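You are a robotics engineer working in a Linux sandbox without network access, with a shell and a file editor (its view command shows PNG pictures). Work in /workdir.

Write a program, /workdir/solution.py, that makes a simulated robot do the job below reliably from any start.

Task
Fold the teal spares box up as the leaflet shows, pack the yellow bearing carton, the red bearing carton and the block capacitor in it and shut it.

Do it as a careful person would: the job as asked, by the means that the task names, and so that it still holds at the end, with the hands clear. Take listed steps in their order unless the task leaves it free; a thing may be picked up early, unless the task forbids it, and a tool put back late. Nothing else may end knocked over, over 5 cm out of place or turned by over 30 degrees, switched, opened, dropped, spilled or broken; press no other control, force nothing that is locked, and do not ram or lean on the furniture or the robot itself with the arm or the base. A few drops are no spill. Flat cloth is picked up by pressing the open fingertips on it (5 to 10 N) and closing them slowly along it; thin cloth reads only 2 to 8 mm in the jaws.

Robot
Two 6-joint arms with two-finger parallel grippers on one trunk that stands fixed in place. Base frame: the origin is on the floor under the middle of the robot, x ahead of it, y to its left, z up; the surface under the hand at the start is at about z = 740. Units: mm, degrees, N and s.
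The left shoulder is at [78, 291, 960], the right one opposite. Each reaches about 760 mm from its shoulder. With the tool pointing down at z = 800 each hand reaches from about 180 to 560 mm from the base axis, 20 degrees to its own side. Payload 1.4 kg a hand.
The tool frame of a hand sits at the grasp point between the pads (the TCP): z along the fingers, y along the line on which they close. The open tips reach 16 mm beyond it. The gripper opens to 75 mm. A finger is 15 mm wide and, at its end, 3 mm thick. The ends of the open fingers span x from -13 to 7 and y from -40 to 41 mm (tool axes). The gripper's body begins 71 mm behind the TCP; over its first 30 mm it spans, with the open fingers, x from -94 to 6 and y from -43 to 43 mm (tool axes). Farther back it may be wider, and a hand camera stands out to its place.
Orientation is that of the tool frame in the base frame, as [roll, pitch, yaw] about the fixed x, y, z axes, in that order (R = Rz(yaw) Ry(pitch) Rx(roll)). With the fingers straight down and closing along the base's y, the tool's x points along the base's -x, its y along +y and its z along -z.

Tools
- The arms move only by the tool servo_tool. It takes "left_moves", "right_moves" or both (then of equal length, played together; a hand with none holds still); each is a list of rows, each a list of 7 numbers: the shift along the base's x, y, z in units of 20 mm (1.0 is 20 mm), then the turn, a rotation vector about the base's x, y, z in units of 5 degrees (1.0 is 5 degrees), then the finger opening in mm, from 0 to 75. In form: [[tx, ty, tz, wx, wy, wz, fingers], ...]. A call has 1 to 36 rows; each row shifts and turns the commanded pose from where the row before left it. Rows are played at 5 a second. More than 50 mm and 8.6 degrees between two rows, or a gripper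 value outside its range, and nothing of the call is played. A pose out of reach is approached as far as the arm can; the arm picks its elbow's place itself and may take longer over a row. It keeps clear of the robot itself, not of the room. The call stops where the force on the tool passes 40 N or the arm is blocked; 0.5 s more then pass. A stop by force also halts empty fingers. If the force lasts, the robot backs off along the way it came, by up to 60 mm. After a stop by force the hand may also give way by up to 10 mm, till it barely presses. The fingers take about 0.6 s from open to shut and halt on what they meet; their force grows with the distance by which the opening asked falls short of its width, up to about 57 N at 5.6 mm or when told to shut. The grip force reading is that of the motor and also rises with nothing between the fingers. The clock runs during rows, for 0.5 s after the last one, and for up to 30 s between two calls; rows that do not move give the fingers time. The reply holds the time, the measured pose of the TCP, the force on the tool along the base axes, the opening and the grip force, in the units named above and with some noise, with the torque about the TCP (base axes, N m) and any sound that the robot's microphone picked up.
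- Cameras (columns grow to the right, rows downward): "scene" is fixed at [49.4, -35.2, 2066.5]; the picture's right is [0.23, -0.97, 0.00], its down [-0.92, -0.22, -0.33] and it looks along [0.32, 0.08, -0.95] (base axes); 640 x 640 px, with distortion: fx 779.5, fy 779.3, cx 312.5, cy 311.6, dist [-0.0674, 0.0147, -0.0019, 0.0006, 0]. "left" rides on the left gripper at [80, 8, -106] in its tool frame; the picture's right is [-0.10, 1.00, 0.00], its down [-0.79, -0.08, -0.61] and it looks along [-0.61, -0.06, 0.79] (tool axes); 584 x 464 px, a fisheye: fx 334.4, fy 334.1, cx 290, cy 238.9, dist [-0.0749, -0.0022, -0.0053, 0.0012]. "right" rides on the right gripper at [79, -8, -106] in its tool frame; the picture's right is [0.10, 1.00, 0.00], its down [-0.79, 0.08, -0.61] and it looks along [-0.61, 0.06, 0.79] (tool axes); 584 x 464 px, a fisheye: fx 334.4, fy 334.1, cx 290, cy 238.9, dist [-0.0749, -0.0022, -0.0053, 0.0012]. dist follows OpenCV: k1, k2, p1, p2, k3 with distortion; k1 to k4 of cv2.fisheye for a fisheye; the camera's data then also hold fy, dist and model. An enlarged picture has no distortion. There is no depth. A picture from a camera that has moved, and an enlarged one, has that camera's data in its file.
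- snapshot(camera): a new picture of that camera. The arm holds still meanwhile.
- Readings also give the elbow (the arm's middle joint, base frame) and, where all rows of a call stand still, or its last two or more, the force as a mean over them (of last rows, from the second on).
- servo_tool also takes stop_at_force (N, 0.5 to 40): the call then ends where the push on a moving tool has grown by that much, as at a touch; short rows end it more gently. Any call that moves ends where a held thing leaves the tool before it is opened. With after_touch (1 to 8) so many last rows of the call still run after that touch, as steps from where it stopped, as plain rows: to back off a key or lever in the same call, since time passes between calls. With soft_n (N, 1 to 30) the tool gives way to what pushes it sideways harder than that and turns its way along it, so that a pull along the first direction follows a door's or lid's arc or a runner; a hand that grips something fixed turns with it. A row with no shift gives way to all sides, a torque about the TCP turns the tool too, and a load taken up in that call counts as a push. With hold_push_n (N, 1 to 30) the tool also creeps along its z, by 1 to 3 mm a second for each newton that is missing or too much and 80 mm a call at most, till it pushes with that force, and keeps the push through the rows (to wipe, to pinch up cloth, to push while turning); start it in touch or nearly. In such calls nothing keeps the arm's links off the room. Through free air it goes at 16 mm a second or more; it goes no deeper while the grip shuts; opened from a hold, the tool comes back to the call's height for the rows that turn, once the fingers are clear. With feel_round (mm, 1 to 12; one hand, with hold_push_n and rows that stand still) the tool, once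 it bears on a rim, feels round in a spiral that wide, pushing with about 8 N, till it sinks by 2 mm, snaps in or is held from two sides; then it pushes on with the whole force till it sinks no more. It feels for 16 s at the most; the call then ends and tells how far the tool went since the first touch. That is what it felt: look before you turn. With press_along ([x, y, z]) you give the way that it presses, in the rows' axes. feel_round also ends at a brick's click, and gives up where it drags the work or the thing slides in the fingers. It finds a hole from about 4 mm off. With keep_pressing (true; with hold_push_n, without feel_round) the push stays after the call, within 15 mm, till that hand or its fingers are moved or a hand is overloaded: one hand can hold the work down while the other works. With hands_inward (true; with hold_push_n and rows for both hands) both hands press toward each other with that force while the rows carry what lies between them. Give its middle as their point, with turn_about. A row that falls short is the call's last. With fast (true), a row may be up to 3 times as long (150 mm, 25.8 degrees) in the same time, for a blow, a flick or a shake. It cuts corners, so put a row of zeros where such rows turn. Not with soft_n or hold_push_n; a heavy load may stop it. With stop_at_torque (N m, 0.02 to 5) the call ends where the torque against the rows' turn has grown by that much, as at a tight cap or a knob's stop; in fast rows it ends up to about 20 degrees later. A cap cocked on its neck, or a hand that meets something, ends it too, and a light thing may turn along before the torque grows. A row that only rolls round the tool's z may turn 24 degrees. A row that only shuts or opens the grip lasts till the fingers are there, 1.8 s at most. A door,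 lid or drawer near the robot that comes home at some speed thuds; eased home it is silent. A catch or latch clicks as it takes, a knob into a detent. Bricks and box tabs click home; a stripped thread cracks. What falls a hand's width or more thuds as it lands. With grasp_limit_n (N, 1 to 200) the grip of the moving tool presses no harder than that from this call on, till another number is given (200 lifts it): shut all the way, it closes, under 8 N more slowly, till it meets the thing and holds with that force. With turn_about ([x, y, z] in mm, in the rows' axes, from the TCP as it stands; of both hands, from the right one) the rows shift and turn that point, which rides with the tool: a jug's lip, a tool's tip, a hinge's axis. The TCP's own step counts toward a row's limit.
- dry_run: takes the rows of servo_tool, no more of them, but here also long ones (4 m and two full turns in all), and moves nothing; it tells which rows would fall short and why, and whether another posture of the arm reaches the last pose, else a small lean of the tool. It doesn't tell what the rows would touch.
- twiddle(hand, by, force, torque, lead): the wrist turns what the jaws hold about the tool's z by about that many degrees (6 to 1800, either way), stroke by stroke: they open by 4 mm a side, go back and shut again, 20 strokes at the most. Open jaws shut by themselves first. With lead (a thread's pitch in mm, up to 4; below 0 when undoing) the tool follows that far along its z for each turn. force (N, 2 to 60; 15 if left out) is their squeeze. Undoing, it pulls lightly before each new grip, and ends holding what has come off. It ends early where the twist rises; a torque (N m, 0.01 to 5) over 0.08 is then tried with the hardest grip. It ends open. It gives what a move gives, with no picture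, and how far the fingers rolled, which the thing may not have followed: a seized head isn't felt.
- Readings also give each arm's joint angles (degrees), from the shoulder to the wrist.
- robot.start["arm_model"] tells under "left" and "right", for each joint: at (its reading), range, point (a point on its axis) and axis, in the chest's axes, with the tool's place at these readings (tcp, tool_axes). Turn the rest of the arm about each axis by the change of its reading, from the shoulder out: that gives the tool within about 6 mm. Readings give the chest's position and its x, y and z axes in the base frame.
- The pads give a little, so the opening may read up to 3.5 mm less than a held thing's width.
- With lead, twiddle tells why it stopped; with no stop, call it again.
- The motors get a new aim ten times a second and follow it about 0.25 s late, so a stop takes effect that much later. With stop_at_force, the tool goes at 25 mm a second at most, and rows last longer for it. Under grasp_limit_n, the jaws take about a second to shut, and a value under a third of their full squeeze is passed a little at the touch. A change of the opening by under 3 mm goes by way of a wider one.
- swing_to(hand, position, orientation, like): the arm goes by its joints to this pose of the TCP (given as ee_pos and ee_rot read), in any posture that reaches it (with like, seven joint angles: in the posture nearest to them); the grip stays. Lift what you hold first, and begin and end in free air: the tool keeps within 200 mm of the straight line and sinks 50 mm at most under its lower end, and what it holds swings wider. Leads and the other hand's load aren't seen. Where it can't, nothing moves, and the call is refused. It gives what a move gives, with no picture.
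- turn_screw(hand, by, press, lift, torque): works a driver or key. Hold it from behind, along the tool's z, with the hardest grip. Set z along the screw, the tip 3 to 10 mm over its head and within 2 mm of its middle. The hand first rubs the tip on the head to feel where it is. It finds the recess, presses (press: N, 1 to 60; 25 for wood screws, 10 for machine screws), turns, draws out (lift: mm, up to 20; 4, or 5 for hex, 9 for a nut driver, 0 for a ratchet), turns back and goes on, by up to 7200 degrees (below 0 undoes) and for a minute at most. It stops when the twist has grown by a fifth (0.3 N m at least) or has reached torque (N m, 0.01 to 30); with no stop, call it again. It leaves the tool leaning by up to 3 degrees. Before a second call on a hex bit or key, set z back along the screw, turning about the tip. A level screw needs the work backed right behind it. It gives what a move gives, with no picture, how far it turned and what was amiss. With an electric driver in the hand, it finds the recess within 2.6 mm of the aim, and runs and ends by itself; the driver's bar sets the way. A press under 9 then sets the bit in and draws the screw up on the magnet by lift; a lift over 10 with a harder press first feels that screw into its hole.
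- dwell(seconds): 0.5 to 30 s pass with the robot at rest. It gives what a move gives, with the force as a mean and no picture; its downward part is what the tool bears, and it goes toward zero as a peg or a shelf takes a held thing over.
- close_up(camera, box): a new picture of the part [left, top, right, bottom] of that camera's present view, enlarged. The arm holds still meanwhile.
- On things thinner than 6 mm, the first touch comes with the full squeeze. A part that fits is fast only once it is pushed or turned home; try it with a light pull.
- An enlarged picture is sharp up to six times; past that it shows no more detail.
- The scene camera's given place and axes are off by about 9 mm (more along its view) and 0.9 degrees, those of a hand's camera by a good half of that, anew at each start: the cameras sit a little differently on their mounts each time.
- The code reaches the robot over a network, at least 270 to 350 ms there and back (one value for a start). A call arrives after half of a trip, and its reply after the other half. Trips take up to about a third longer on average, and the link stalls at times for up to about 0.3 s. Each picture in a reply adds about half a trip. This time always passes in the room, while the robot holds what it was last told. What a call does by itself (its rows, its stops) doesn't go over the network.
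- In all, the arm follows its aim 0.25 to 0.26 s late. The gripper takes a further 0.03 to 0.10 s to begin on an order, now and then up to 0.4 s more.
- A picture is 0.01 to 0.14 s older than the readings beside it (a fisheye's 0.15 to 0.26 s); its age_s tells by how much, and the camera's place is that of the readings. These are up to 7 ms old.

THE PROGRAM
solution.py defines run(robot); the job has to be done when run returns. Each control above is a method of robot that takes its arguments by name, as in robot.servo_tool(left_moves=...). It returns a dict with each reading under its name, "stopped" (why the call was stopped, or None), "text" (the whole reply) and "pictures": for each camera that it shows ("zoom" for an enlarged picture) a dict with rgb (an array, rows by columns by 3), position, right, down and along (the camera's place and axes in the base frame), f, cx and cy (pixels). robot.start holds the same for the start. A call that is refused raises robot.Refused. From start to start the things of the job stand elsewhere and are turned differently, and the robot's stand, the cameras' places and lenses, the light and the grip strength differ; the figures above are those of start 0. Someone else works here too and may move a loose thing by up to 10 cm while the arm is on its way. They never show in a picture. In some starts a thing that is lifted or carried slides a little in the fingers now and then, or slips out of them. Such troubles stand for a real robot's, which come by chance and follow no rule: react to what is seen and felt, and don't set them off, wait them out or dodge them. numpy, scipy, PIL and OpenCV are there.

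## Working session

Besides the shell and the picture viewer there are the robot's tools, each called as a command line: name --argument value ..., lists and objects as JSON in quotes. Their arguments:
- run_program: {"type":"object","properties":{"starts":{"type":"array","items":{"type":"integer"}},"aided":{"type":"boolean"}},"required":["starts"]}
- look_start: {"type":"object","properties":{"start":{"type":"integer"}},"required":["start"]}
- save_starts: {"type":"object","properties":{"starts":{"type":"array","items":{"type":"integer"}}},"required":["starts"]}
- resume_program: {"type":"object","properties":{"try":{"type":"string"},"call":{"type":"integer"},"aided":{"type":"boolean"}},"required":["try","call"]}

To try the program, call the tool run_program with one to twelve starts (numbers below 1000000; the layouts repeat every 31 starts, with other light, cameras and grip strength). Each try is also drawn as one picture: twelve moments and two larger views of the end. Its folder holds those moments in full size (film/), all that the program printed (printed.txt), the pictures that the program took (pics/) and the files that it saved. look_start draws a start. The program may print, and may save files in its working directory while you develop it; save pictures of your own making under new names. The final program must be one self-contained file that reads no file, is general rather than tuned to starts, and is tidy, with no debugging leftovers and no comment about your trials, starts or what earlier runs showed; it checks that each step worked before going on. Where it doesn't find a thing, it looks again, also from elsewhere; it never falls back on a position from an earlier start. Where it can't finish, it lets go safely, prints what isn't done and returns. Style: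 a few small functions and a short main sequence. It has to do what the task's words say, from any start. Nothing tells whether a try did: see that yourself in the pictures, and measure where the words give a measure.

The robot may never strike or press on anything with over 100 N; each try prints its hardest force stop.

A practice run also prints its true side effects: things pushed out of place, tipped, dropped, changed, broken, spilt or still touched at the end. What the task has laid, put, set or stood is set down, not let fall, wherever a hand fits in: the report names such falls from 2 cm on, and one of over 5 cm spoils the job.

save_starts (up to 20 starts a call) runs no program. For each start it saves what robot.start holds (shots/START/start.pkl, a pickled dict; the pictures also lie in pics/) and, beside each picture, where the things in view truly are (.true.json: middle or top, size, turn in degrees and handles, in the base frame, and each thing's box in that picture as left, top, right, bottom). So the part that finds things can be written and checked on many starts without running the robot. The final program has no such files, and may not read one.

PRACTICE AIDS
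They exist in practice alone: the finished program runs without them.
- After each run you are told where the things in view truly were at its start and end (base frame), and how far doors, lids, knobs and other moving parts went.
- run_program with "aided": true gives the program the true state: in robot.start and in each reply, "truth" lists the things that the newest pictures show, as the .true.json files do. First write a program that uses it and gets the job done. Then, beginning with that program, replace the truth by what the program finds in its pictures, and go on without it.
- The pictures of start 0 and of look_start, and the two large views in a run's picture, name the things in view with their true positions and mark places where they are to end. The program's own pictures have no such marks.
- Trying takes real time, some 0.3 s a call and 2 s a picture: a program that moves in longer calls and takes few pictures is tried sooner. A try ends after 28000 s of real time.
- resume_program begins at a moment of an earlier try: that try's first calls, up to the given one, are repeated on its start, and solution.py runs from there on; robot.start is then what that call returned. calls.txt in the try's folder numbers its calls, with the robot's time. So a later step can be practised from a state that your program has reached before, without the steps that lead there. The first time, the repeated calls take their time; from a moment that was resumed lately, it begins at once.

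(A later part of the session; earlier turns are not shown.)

```bash
cd /workdir && wc -l src/*.py && cat solution.py
```

```text
  289 src/a_base.py
  263 src/b_box.py
  304 src/c_cell.py
  295 src/d_fold.py
  203 src/e_items.py
 1354 total
import sys; sys.path.insert(0,'/workdir')
from spy import *
def run(robot):
    s,c=begin(robot,'/workdir/runs/032_start53/ck_red.pkl'); V=start_no()//31
    def chk(h): s.film(); c.look(h)
    def single(n,h,k,p0,p,hold,*g): return (n.replace(' ','_'),lambda:(nip(c,n,h,k,p0),raise_flap(c,(n,h,k,p),hold,*g),chk(h)))
    def ear(n,h,fl,hold): return (n.replace(' ','_'),lambda:(turn_ear(c,n,h,fl,hold),chk(h)))
    def sl(n,*p): return (n,lambda:slide(c,np.array(p,float)))
    def dr(n,*p): return (n,lambda:drag(c,np.array(p,float)))
    ears=[ear('left back ear','right',0,((-150,0),-120,0,0,0)),ear('right back ear','right',180,((-150,0),-90,0,12,180)),
          ear('left front ear','left',0,((160,0),-150,0,0,0)),ear('right front ear','left',180,((220,0),-150,0,0,0))]
    front=[('nip',lambda:nip(c,'inner wall','left',90,0,lean=32)),('front',lambda:(fold_front(c,('front wall','left',90,-15),((40,0),-120,0,22,-60)),chk('left')))]
    lid=[single('left wing','right',90,0,-30,((200,-30),150,0,22,180),170),single('right wing','right',-90,-5,-30,((200,10),-120,0,22,180),170),single('flap','right',-90,5,0,((140,0),120,0,22,180),174,20)]
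    shut=[('crease',lambda:(c.box.expect_angle('flap',62,5),crease_lid(c,('back wall','right',-90,24),('left',90,-24)))),('tuck',lambda:(tuck_flap(c,('right',-90,20),('left',-90,-10)),s.film(),let_go(c,['left'],10),s.dwell(seconds=20),let_go(c,['left'],10),s.film()))]
    def prk():
        search_item(c,'block capacitor'); sw=swept_by(np.r_[slide_path(np.array([390,-60,-45.]),np.array([362,-28,-25.])),slide_path(np.array([362,-28,-25.]),np.array([360,45,-82.]))])
        park(c,'block capacitor',sw)
    def pk(n):
        if n not in c.items: search_item(c,n)
        for k in range(3):
            try: pack(c,n)
            except Trouble as e: s.say('T',e); withdraw(c)
            s.say('packed',packed(c,n))
            if packed(c,n): break
    g=[(147,16,12),(147,16,14.5),(147,8,13)][V%3]
    seq=[('find',lambda:find_box(c)),sl('R',390,-60,-45),single('right side','right',-90,0,-30,((0,10),-120,0,22,180),*g),dr('L',362,-28,-25),
         single('left side','left',90,3,*[(0,((0,-30),0,0,12,-120)),(15,((0,-30),180,0,22,-60))][V%2],*g),dr('B',360,45,-82)]+ears+front+[('park',prk),dr('W',360,85,-82)]+lid+[(n.split()[0],lambda n=n:pk(n)) for n in ITEMS]+shut
    steps(s,seq,'red',tries=1)
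```

```bash
cd /workdir && cat src/a_base.py src/b_box.py
```

```text
"""Fold the teal spares box, pack two cartons and a capacitor in it and shut it.

Lengths are in mm, angles in degrees, forces in N. A pose is a 4 x 4 matrix; that of a
hand has its origin between the ends of the fingers. The box frame lies on the table
under the middle of the floor panel, with x toward the lid.
"""
from collections import namedtuple

import cv2
import numpy as np
from scipy.ndimage import map_coordinates
from scipy.optimize import least_squares
from scipy.spatial.transform import Rotation

TABLE = 740.0
CARD = 2.7
OPEN = 75.0
UP = np.array([0.0, 0.0, 1.0])
HANDS = ("left", "right")


class Trouble(Exception):
    """A step did not work."""


# ---------------------------------------------------------------- poses

def heading(angle):
    return np.array([np.cos(np.radians(angle)), np.sin(np.radians(angle)), 0.0])


def wrap(angle):
    return (angle + 180.0) % 360.0 - 180.0


def shift(vector):
    pose = np.eye(4)
    pose[:3, 3] = vector
    return pose


def turn(vector, about=(0.0, 0.0, 0.0)):
    """The pose that turns by a rotation vector about a point."""
    pose = np.eye(4)
    pose[:3, :3] = cv2.Rodrigues(np.radians(np.asarray(vector, float)))[0]
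    pose[:3, 3] = about - pose[:3, :3] @ about
    return pose


def turn_between(first, second):
    return Rotation.from_matrix(second[:3, :3] @ first[:3, :3].T).as_rotvec(degrees=True)


def blend(first, second, share):
    pose = turn(share * turn_between(first, second)) @ first
    pose[:3, 3] = first[:3, 3] + share * (second[:3, 3] - first[:3, 3])
    return pose


def carry(pose, points):
    return np.asarray(points, float) @ pose[:3, :3].T + pose[:3, 3]


def on_table(place):
    """The pose of a frame that lies on the table at (x, y, heading)."""
    return shift([place[0], place[1], TABLE]) @ turn(UP * place[2])


def aim(point, camera, pitch=0.0, lean=0.0, toward=0.0):
    """A hand that points down at a point, with its camera on the side of a heading.

    Its top is tipped to the camera's side by pitch, then to the heading toward by lean.
    """
    upright = turn(UP * camera) @ np.diag([1.0, -1.0, -1.0, 1.0])
    return shift(point) @ turn(heading(toward + 90) * lean) @ turn(heading(camera + 90) * pitch) @ upright


# ---------------------------------------------------------------- arms

SHOULDERS = {"left": np.array([60.0, 300.0, 960.0]), "right": np.array([60.0, -300.0, 960.0])}
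JOINT_AXES = np.eye(3)[[2, 1, 1, 1, 0, 2]]
LINKS = np.array([[20, 0, 0], [0, 0, 264], [0, 0, 252.2], [0, 0, 74], [0, 0, 0], [43.8, 0, 182.5]])
JOINT_RANGE = np.array([[-110, 110], [-85, 115], [20, 155], [-73, 100], [-85, 85], [-117, 117]])
STIFFNESS = np.radians([80e3, 80e3, 80e3, 12e3, 12e3, 12e3])  # N mm per degree
FRICTION = np.array([0.12, 0.35, 0.28, 0.34, 0.24, 0.18])  # how far a moving joint trails its command
FLEX = 0.065  # the share of a joint's give that its reading misses
TCP = shift([0, 0, -16])
# Balls (link, x, y, z, radius) that cover the forearm, the wrist, the hand and its camera.
BALLS = np.array([[3, 0, 0, -180, 34], [3, 0, 0, -110, 30], [3, 0, 0, -40, 36], [3, 10, 0, 14, 46], [4, 0, 0, -9, 32],
                  [4, -68, 0, -3, 35], [6, -44, 0, -170, 31], [6, -44, 0, -125, 31], [6, -13, 0, -57, 20], [6, 0, 0, -10, 11],
                  [6, -89, 60, -87, 8], [6, -89, -60, -87, 8], [6, -80, 0, -95, 18], [6, -10, 42, -95, 10],
                  [6, -10, -42, -95, 10], [6, 38, 0, -135, 8], [6, 87, 0, -133, 15]])

# A way point of a hand: its pose, its opening, and the force and torque (N mm) that it exerts.
Way = namedtuple("Way", "pose width push", defaults=[np.zeros(6)])


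def chain(hand, joints):
    """The poses of the shoulder and of the six links, the last being the hand; joints may be an array of postures."""
    poses = [np.broadcast_to(shift(SHOULDERS[hand]), (*joints.shape[:-1], 4, 4))]
    for axis, link, angles in zip(JOINT_AXES, LINKS, np.moveaxis(np.radians(joints), -1, 0)):
        skew = np.pad(np.cross(np.eye(3), axis), (0, 1))
        turned = np.eye(4) + np.multiply.outer(np.sin(angles), skew) + np.multiply.outer(1 - np.cos(angles), skew @ skew)
        poses.append(poses[-1] @ turned @ shift(link))
    return np.stack(poses, -3)


def solve(hand, pose, bent=0):
    """The joint angles for a pose of the hand, or an array of poses; the elbow stays bent by so much."""
    axes = pose[..., :3, :3]
    wrist = pose[..., :3, 3] - axes @ LINKS[5] - SHOULDERS[hand]
    swing = np.arctan2(wrist[..., 1], wrist[..., 0])
    outward = np.stack([np.cos(swing), np.sin(swing), 0 * swing], -1)
    fingers = axes[..., 2]
    pitch = np.arctan2(-(fingers * outward).sum(-1), -fingers[..., 2])
    tilt = -np.arcsin((fingers * np.cross(UP, outward)).sum(-1))
    unrolled = UP * np.sin(pitch)[..., None] - outward * np.cos(pitch)[..., None]
    roll = np.arctan2(-(unrolled * axes[..., 1]).sum(-1), (unrolled * axes[..., 0]).sum(-1))
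    upper, fore, link = LINKS[1:4, 2]
    out = np.hypot(wrist[..., 0], wrist[..., 1]) - LINKS[0, 0] + link * np.sin(pitch)
    high = wrist[..., 2] + link * np.cos(pitch)
    elbow = np.arccos(np.clip((out ** 2 + high ** 2 - upper ** 2 - fore ** 2) / (2 * upper * fore), -1, heading(bent)[0]))
    lift = np.arctan2(out, high) - np.arctan2(fore * np.sin(elbow), upper + fore * np.cos(elbow))
    return np.degrees(np.stack([swing, lift, elbow, np.pi + pitch - lift - elbow, tilt, roll], -1))


def joint_margins(hand, poses):
    """By how many degrees the tightest joint stays within its range at each pose."""
    joints = solve(hand, np.asarray(poses))
    return np.minimum(joints - JOINT_RANGE[:, 0], JOINT_RANGE[:, 1] - joints).min(-1)


def balls(hand, joints):
    poses = np.take(chain(hand, joints), BALLS[:, 0], -3)
    return np.einsum("...kij,kj->...ki", poses[..., :3, :3], BALLS[:, 1:4]) + poses[..., :3, 3]


def clearance(left, right):
    """How far the arms are apart in each pair of postures."""
    apart = np.linalg.norm(balls("left", left)[..., None, :] - balls("right", right)[..., None, :, :], axis=-1)
    return (apart - BALLS[:, 4:] - BALLS[:, 4]).min((-2, -1))


def give(hand, joints, push):
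    """By how much the soft joints give way when the hand pushes."""
    poses = chain(hand, joints)
    axes = np.einsum("...kij,kj->...ki", poses[..., :6, :3, :3], JOINT_AXES)
    levers = np.cross(axes, poses[..., 6:, :3, 3] - poses[..., :6, :3, 3])
    return np.einsum("...kj,...j->...k", np.concatenate([levers, axes], -1), push) / STIFFNESS


class Arm:
    """One soft arm: what it reads, what it was told and how both differ from the truth."""

    def __init__(self, name, start):
        self.name = name
        self.offsets = np.zeros(6)
        self.slack = np.zeros(6)
        self.read(start)
        self.lens = np.linalg.inv(self.read_pose) @ camera_pose(start["pictures"][name])
        self.mount = np.eye(4)
        self.restart()

    def read(self, reply):
        angles = Rotation.from_euler("xyz", reply[self.name + "_ee_rot"], degrees=True)
        tcp = shift(reply[self.name + "_ee_pos"]) @ turn(angles.as_rotvec(degrees=True))
        self.read_pose = tcp @ np.linalg.inv(TCP)
        self.joints = solve(self.name, self.read_pose)
        self.width = reply[self.name + "_width"]
        self.grip = reply[self.name + "_finger_force"]

    def restart(self):
        """After a stop the robot commands about the pose that it measured."""
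        self.command = self.read_pose @ TCP
        self.wanted, self.flex = self.joints, 0.0
        self.way = Way(self.pose, min(self.width, OPEN))
        self.adrift = True

    @property
    def pose(self):
        return chain(self.name, self.joints + self.offsets - self.flex)[6]

    def rows(self, way):
        """The rows that take the hand to a way point and make it push with its force."""
        joints = solve(self.name, way.pose, 17)
        wanted = joints - self.offsets
        self.slack = np.clip(self.slack + (wanted - self.wanted) / 0.3, -1, 1)
        deflection = give(self.name, joints, way.push)
        deep = chain(self.name, joints + deflection)[6] @ TCP
        excess = max(np.linalg.norm((deep - way.pose @ TCP)[:3, 3]) / 108, np.linalg.norm(turn_between(way.pose, deep)) / 18, 1)
        command = chain(self.name, wanted + FRICTION * self.slack + deflection / excess)[6] @ TCP
        step = np.r_[(command - self.command)[:3, 3] / 20, turn_between(self.command, command) / 5]
        count = int(max(np.linalg.norm(step[:3]) / 2.45, np.linalg.norm(step[3:]) / 1.7)) + 1
        self.command, self.wanted, self.way, self.flex = command, wanted, way, FLEX * deflection / excess
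        return [[*map(float, step / count), float(way.width)]] * count


def steps_between(first, second, step):
    """How many rows it takes between two way points, at step mm a row and with a gentle change of force."""
    return int(max(np.linalg.norm((second.pose - first.pose)[:3, 3]) / step,
                   np.linalg.norm(turn_between(first.pose, second.pose)) / 7,
                   np.linalg.norm((second.push - first.push)[:3]) / 5) - 1e-6) + 1


def between(first, second, count):
    return [Way(blend(first.pose, second.pose, share), second.width, first.push + share * (second.push - first.push))
            for share in np.arange(1, count + 1) / count]


def line(first, second, step):
    return between(first, second, steps_between(first, second, step))


# ---------------------------------------------------------------- cameras

def camera_pose(picture):
    pose = shift(picture["position"])
    axes = np.stack([picture["right"], picture["down"], picture["along"]], 1)
    pose[:3, :3] = Rotation.from_matrix(axes).as_matrix()
    return pose


def project(picture, eye, points):
    """The pixels of points, for a camera at the pose eye."""
    x, y, z = np.moveaxis((points - eye[:3, 3]) @ eye[:3, :3], -1, 0)
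    if picture.get("model") == "fisheye":
        radius = np.hypot(x, y) + 1e-9
        angle = np.minimum(np.arctan2(radius, z), 1.3)
        gain = angle * np.polyval([*picture["dist"][::-1], 1], angle ** 2) / radius
    else:
        k1, k2 = picture.get("dist", (0, 0))[:2]
        gain = np.polyval([k2, k1, 1], (x ** 2 + y ** 2) / z ** 2) / z
    return np.stack([picture["cx"] + picture["f"] * gain * x,
                     picture["cy"] + picture.get("fy", picture["f"]) * gain * y], -1)


def sample(image, pixels):
    return map_coordinates(image, [pixels[..., 1], pixels[..., 0]], order=1, cval=0.0)


def tealness(rgb):
    """Well above 0 on the card, below 0 on the table and on cut edges, near 0 on the grey robot."""
    rgb = rgb.astype("f4")
    return (rgb[..., 1] + rgb[..., 2] - 2 * rgb[..., 0]) / (rgb.sum(-1) + 30)


FINGER_ENDS = np.array([[5.3, -38.9, -0.3], [5.3, 38.9, -0.3]])


def find_finger_end(picture, near):
    """The pixel of the tip of a grey finger that is seen against the card, or None."""
    size, scale = 180, picture["f"] / 668
    to_picture = np.array([[scale, 0, near[0] - scale * size / 2], [0, scale, near[1] - scale * size / 2]])
    patch = cv2.warpAffine(cv2.GaussianBlur(picture["rgb"].astype("f4"), (0, 0), 0.7), to_picture, (size, size),
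                           flags=cv2.INTER_CUBIC | cv2.WARP_INVERSE_MAP, borderMode=cv2.BORDER_REPLICATE)
    grey = (np.ptp(patch, axis=-1) < 0.2 * (patch.max(-1) + 15)).astype("u1")
    labels = cv2.connectedComponents(cv2.morphologyEx(grey, cv2.MORPH_OPEN, np.ones((3, 3), "u1")))[1]
    if not labels[-1].any():
        return None
    finger = labels == np.bincount(labels[-1][labels[-1] > 0]).argmax()
    row = np.argmax(finger.any(1))
    column = int(np.nonzero(finger[row])[0].mean())
    if not (14 <= row <= size - 25 and 14 < column < size - 14) or finger[row + 12].sum() > 30:
        return None
    behind = np.median(patch[row - 12:row - 7, column - 6:column + 7], (0, 1))
    own = np.median(patch[row + 8:row + 14][finger[row + 8:row + 14]], 0)
    hue = behind - behind.mean()
    share = (patch[row - 8:row + 12, column - 12:column + 13] - own) @ hue / (hue @ (behind - own))
    tip = cv2.resize(share, None, fx=4, fy=4, interpolation=cv2.INTER_CUBIC) < 0.5
    top = np.argmax(tip.sum(1) >= 24)
    if tip[top].sum() < 24:
        return None
    return to_picture @ [column - 12.375 + np.nonzero(tip[top:top + 24])[1].mean() / 4, row - 8.5 + top / 4, 1]


def fit_mount(picture, lens):
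    """How a hand's camera is off its given place, from where it sees the open fingers; or None."""
    ends = [find_finger_end(picture, pixel) for pixel in project(picture, lens, FINGER_ENDS)]
    if ends[0] is None or ends[1] is None:
        return None

    def mount(error):
        return shift(error[:3]) @ turn(error[3:], lens[:3, 3])

    def misfit(error):
        pixels = project(picture, mount(error) @ lens, FINGER_ENDS) - ends
        return np.r_[pixels.ravel() * 1000 / picture["f"], error[:3] / 5, error[3:] / 0.4]

    return mount(least_squares(misfit, np.zeros(6)).x)


# ---------------------------------------------------------------- the box

# A panel hangs on its parent by a crease through the point hinge and lies toward the heading out.
Panel = namedtuple("Panel", "parent hinge out outline")


def both_halves(half):
    return half + [(x, -y) for x, y in half[::-1]]


def blank_panels():
    panels = {
        "floor": Panel(None, (0, 0), 0, both_halves([(71.5, 76.5), (-71.5, 76.5)])),
        "front wall": Panel("floor", (-71.5, 0), 180, both_halves([(-71.5, 77.8), (-119.6, 77.8)])),
        "wall top": Panel("front wall", (-119.6, 0), 180, both_halves([(-119.6, 73.6), (-126.5, 73.6)])),
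        "inner wall": Panel("wall top", (-126.5, 0), 180, both_halves(
            [(-126.5, 73.5), (-173, 70.7), (-173, 61), (-175.7, 59), (-175.7, 25), (-173, 23)])),
        "back wall": Panel("floor", (71.5, 0), 0, both_halves([(119.7, 77.8), (71.5, 77.8)])),
        "lid": Panel("back wall", (119.7, 0), 0, both_halves([(252.7, 72), (119.7, 72)])),
        "flap": Panel("lid", (252.7, 0), 0, both_halves([(293, 55.5), (252.7, 66.5)]))}
    for side, sign in (("left", 1), ("right", -1)):
        for name, parent, hinge, out, outline in (
                ("side", "floor", (0, 76.5), 90, [(68.2, 76.5), (68.2, 124.5), (-68.2, 124.5), (-68.2, 76.5)]),
                ("front ear", side + " side", (-68.2, 100), 180,
                 [(-68.2, 122.7), (-108, 122.7), (-127.8, 112.3), (-127.8, 79.4), (-68.2, 79.4)]),
                ("back ear", side + " side", (68.2, 100), 0,
                 [(68.2, 79.4), (123.3, 79.4), (123.3, 112.3), (104.5, 122.7), (68.2, 122.7)]),
                ("wing", "lid", (200, 72), 90,
                 [(245, 72), (231, 111.7), (170, 111.7), (146, 98), (133, 87), (127.5, 79), (126, 72)])):
            panels[f"{side} {name}"] = Panel(parent, (hinge[0], sign * hinge[1]), sign * out,
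                                             [(x, sign * y) for x, y in outline[::sign]])
    return panels


PANELS = blank_panels()
NAMES = list(PANELS)
MAP_CORNER = np.array([-200, -150])


def panel_map():
    """The number of the panel at each half millimetre of the flat blank."""
    numbers = np.full((600, 1040), -1, np.int32)
    for number, panel in enumerate(PANELS.values()):
        cv2.fillPoly(numbers, [np.rint((np.array(panel.outline) - MAP_CORNER) * 2).astype("i4")], number)
    return numbers


PANEL_MAP = panel_map()


def panel_at(points):
    cells = np.rint(np.clip((points[..., :2] - MAP_CORNER) * 2, 0, [1039, 599])).astype(int)
    return PANEL_MAP[cells[..., 1], cells[..., 0]]


def rim_points():
    """Points along the panels' edges: their panels, places and outward normals, and if the edge is a cut one."""
    rim = []
    for number, panel in enumerate(PANELS.values()):
        corners = np.c_[panel.outline, np.full(len(panel.outline), CARD / 2)]
        for first, second in zip(corners, np.roll(corners, -1, 0)):
            length = np.linalg.norm(second - first)
            along = (second - first) / length
            rim += [(number, first + along * far, np.cross(along, UP)) for far in np.arange(4, length - 3, 5)]
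    numbers, points, normals = map(np.array, zip(*rim))
    return numbers, points, normals, panel_at(points + 0.8 * normals) < 0


RIM_PANELS, RIM_POINTS, RIM_NORMALS, RIM_CUT = rim_points()


def panel_poses(shape):
    """The poses that take each panel from the flat blank to its place. A shape is x, y, heading and the creases' angles."""
    poses = {None: on_table(shape[:3])}
    for (name, panel), angle in zip(PANELS.items(), [0, *shape[3:]]):
        poses[name] = poses[panel.parent] @ turn(heading(panel.out - 90) * angle, (*panel.hinge, CARD / 2))
    return np.array([poses[name] for name in NAMES])


def first_hit(poses, origin, points):
    """Where the lines from origin through points first meet the card, as a share of the way to the points."""
    nearest = np.full(points.shape[:-1], np.inf)
    for number, back in enumerate(np.linalg.inv(poses)):
        start = carry(back, origin)
        rays = carry(back, points) - start
        share = (CARD * (start[2] > CARD / 2) - start[2]) / (rays[..., 2] + 1e-9)
        meets = (share > 0) & (panel_at(start + share[..., None] * rays) == number)
        nearest = np.where(meets, np.minimum(nearest, share), nearest)
    return nearest


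def rim_in_space(poses, origin):
    """The rim points on those faces of the card that look toward origin, and their outward normals."""
    poses = poses[RIM_PANELS]
    points = np.einsum("kij,kj->ki", poses[:, :3, :3], RIM_POINTS) + poses[:, :3, 3]
    faces = poses[:, :3, 2]
    points += faces * np.sign(((origin - points) * faces).sum(1))[:, None] * CARD / 2
    return points, np.einsum("kij,kj->ki", poses[:, :3, :3], RIM_NORMALS), faces


class View:
    """A picture, made ready for finding the card's edges in it."""

    def __init__(self, picture):
        self.picture = picture
        rgb = picture["rgb"].astype("f4")
        self.teal = tealness(rgb)
        self.level = rgb[..., 1] + rgb[..., 2] - 2 * rgb[..., 0]
        self.lit = (cv2.erode(cv2.dilate(rgb.max(-1), np.ones((5, 5))), np.ones((17, 17))) > 6).astype("f4")

    def rim(self, shape, eye):
        """The rim points that should show as an edge: their numbers, pixels and outward directions."""
        poses, origin = panel_poses(shape), eye[:3, 3]
        points, normals, faces = rim_in_space(poses, origin)
        pixels = project(self.picture, eye, points)
        along = project(self.picture, eye, points + np.cross(normals, faces)) - pixels
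        across = along[:, ::-1] * [1, -1] / (np.linalg.norm(along, axis=1)[:, None] + 1e-9)
        across *= np.sign(((project(self.picture, eye, points + normals) - pixels) * across).sum(1))[:, None]
        sight = (origin - points) / np.linalg.norm(origin - points, axis=1)[:, None]
        beyond = normals - sight * (normals * sight).sum(1)[:, None]
        beyond /= np.linalg.norm(beyond, axis=1)[:, None]
        free = np.isinf(first_hit(poses, origin, points + 2.5 * beyond))
        striped = RIM_CUT & ((normals * sight).sum(1) > 0.55) & (points[:, 2] > TABLE + 10)
        shown = (free | striped) & (first_hit(poses, origin, points) > 0.98) & (sample(self.lit, pixels) > 0.9)
        return np.nonzero(shown)[0], pixels[shown], across[shown], ~striped[shown]

    def edges(self, pixels, across, reach):
        """How far out from each pixel the teal ends, and whether such an end was found."""
        steps = np.arange(-reach - 6, reach + 6.1, 0.5)
        lines = pixels[:, None] + steps[:, None] * across[:, None]
        aside = across[:, None, ::-1] * [2, -2]
        teal, level = (sum(sample(image, lines + k * aside) for k in (-1, 0, 1)) / 3 for image in (self.teal, self.level))
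        ends = (teal[:, 6:-18] > 0.18) & (np.minimum(teal[:, 17:-7], teal[:, 22:-2]) < -0.04)
        drop = np.where(ends, level[:, 8:-16] - level[:, 16:-8], 0) / (1 + np.abs(steps[12:-12]) / reach)
        best = drop.argmax(1) + 12
        near = np.take_along_axis(level, best[:, None] + np.arange(-6, 7), 1)
        inside, outside = near[:, :2].mean(1)[:, None], near[:, -2:].mean(1)[:, None]
        filled = np.clip((near - outside) / (inside - outside + 1e-6), 0, 1).sum(1)
        return steps[best] + (filled - 6.5) / 2, drop.max(1, initial=0) > 8

    def agreement(self, shape, eye, panels=None):
        """How many rim points show an edge where they should, and how many plainly do not."""
        numbers, pixels, across, plain = self.rim(shape, eye)
        chosen = np.isin(RIM_PANELS[numbers], RIM_PANELS if panels is None else panels)
        found = self.edges(pixels, across, 2.5)[1]
        wrong = (sample(self.teal, pixels - 4 * across) < -0.1) | (sample(self.teal, pixels + 3 * across) > 0.25)
        return (found & chosen).sum(), (wrong & plain & chosen & ~found).sum()


CELL = 4.0
GROUND = np.stack(np.meshgrid(np.arange(80, 900, CELL), np.arange(-560, 560, CELL), [TABLE], indexing="ij"), -1)[:, :, 0]


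def search_box(views, shape, turns):
    """The place (x, y, heading) at which the box best covers the teal in some (view, eye) pairs."""
    votes = 0
    for view, eye in views:
        pixels = project(view.picture, eye, GROUND)
        teal = sample(view.teal, pixels) * sample(view.lit, pixels)
        votes = votes + 1.0 * (teal > 0.2) - 1.0 * (teal < -0.1)
    span = np.arange(-320, 321, CELL)
    patch = np.stack(np.meshgrid(span, span, [0], indexing="ij"), -1)[:, :, 0] + [shape[0], shape[1], TABLE]
    cover = np.isfinite(first_hit(panel_poses(shape), views[0][1][:3, 3], patch)).astype("f4")
    stamp = 2 * cover - cv2.dilate(cover, np.ones((11, 11)))
    middle = len(span) // 2
    votes = np.pad(np.clip(votes, -1, 1).astype("f4"), middle)
    best = []
    for angle in turns:
        turned = cv2.warpAffine(stamp, cv2.getRotationMatrix2D((middle, middle), float(angle), 1), stamp.shape)
        score, cell = cv2.minMaxLoc(cv2.matchTemplate(votes, turned, cv2.TM_CCORR))[1::2]
        best.append((score / cover.sum(), *GROUND[cell[1], cell[0], :2], shape[2] + angle))
    return max(best)[0], np.array(max(best)[1:])


class Tracker:
    """A Kalman filter for the arms' joint offsets and the box's shape, fed by the hand cameras."""

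    def __init__(self, arms):
        self.arms = arms
        self.state = np.zeros(15 + len(NAMES) - 1)
        self.cover = np.diag(np.r_[[2.5] * 12, 30, 30, 5, [0.2] * (len(NAMES) - 1)] ** 2)
        self.shape = self.state[12:]
        for number, arm in enumerate(arms.values()):
            arm.offsets = self.state[6 * number:6 * number + 6]

    @property
    def frame(self):
        return on_table(self.shape)

    def angle(self, name):
        return self.shape[2 + NAMES.index(name)]

    def forget(self, index, value, spread):
        self.state[index] = value
        self.cover[index, :] = self.cover[:, index] = 0
        self.cover[index, index] = np.square(spread)

    def expect_place(self, place):
        self.forget([12, 13, 14], place, [30, 30, 10])

    def expect_angle(self, name, angle, spread=8.0):
        self.forget(14 + NAMES.index(name), angle, spread)

    def eye(self, arm, view, state=None):
        """Where the camera truly was when it took a picture."""
        first = 6 * HANDS.index(arm.name)
        offsets = (self.state if state is None else state)[first:first + 6]
        joints = solve(arm.name, camera_pose(view.picture) @ np.linalg.inv(arm.lens))
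        return chain(arm.name, joints + offsets)[6] @ arm.mount @ arm.lens

    def fit(self, arm, view, state, reaches):
        """The state and covariance that best explain the edges in a picture."""
        first = 6 * HANDS.index(arm.name)
        drift = np.r_[np.zeros(12), 1.0, 1.0, 0.4, np.where(np.abs(self.shape[3:]) > 3, 1.5, 0.1)]
        drift[first:first + 6] = 0.15
        prior = np.linalg.inv(self.cover + np.diag(drift ** 2))
        state = state.copy()

        def pixels_at(state, numbers):
            eye = self.eye(arm, view, state)
            return project(view.picture, eye, rim_in_space(panel_poses(state[12:]), eye[:3, 3])[0][numbers])

        for reach in reaches:
            numbers, pixels, across, _ = view.rim(state[12:], self.eye(arm, view, state))
            miss, found = view.edges(pixels, across, reach)
            slopes = np.zeros((len(numbers), len(state)))
            for index in np.nonzero(drift)[0]:
                nudged = state + 0.01 * (np.arange(len(state)) == index)
                slopes[:, index] = np.clip(((pixels_at(nudged, numbers) - pixels) * across).sum(1) / 0.01, -30, 30)
            noise, step = max(reach / 4, 1.0), np.zeros(len(state))
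            for _ in range(6):
                weights = found * np.where(RIM_CUT[numbers], 1, 0.1) / (noise ** 2 + (miss - slopes @ step) ** 2)
                information = prior + slopes.T @ (weights[:, None] * slopes)
                step = np.linalg.solve(information, prior @ (self.state - state) + slopes.T @ (weights * miss))
            state += step
        return state, np.linalg.inv(information)

    def update(self, arm, view, reaches=(20, 10, 5, 3, 3), guess=None):
        """Take in a picture; False if the box does not show in it as expected."""
        state = self.state.copy()
        if guess is not None:
            state[12:15] = guess
        state, cover = self.fit(arm, view, state, reaches)
        right, wrong = view.agreement(state[12:], self.eye(arm, view, state))
        self.last = (right, wrong, state - self.state)  #dbg
        if right < 30 or wrong > 0.45 * right:
            return False
        self.state[:], self.cover = state, cover
        return True

    def scan(self, arm, view, name, angles):
        """Try angles for one crease against a picture and go on from the best."""
        eye, shape = self.eye(arm, view), self.shape.copy()
        scores = []
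        for angle in angles:
            shape[2 + NAMES.index(name)] = angle
            right, wrong = view.agreement(shape, eye, [NAMES.index(name)])
            scores.append(right - 0.5 * wrong)
        self.scores = scores  #dbg
        self.expect_angle(name, angles[np.argmax(np.convolve(scores, [0.3, 1, 0.3], "same"))], 4.0)
        return max(scores)
```

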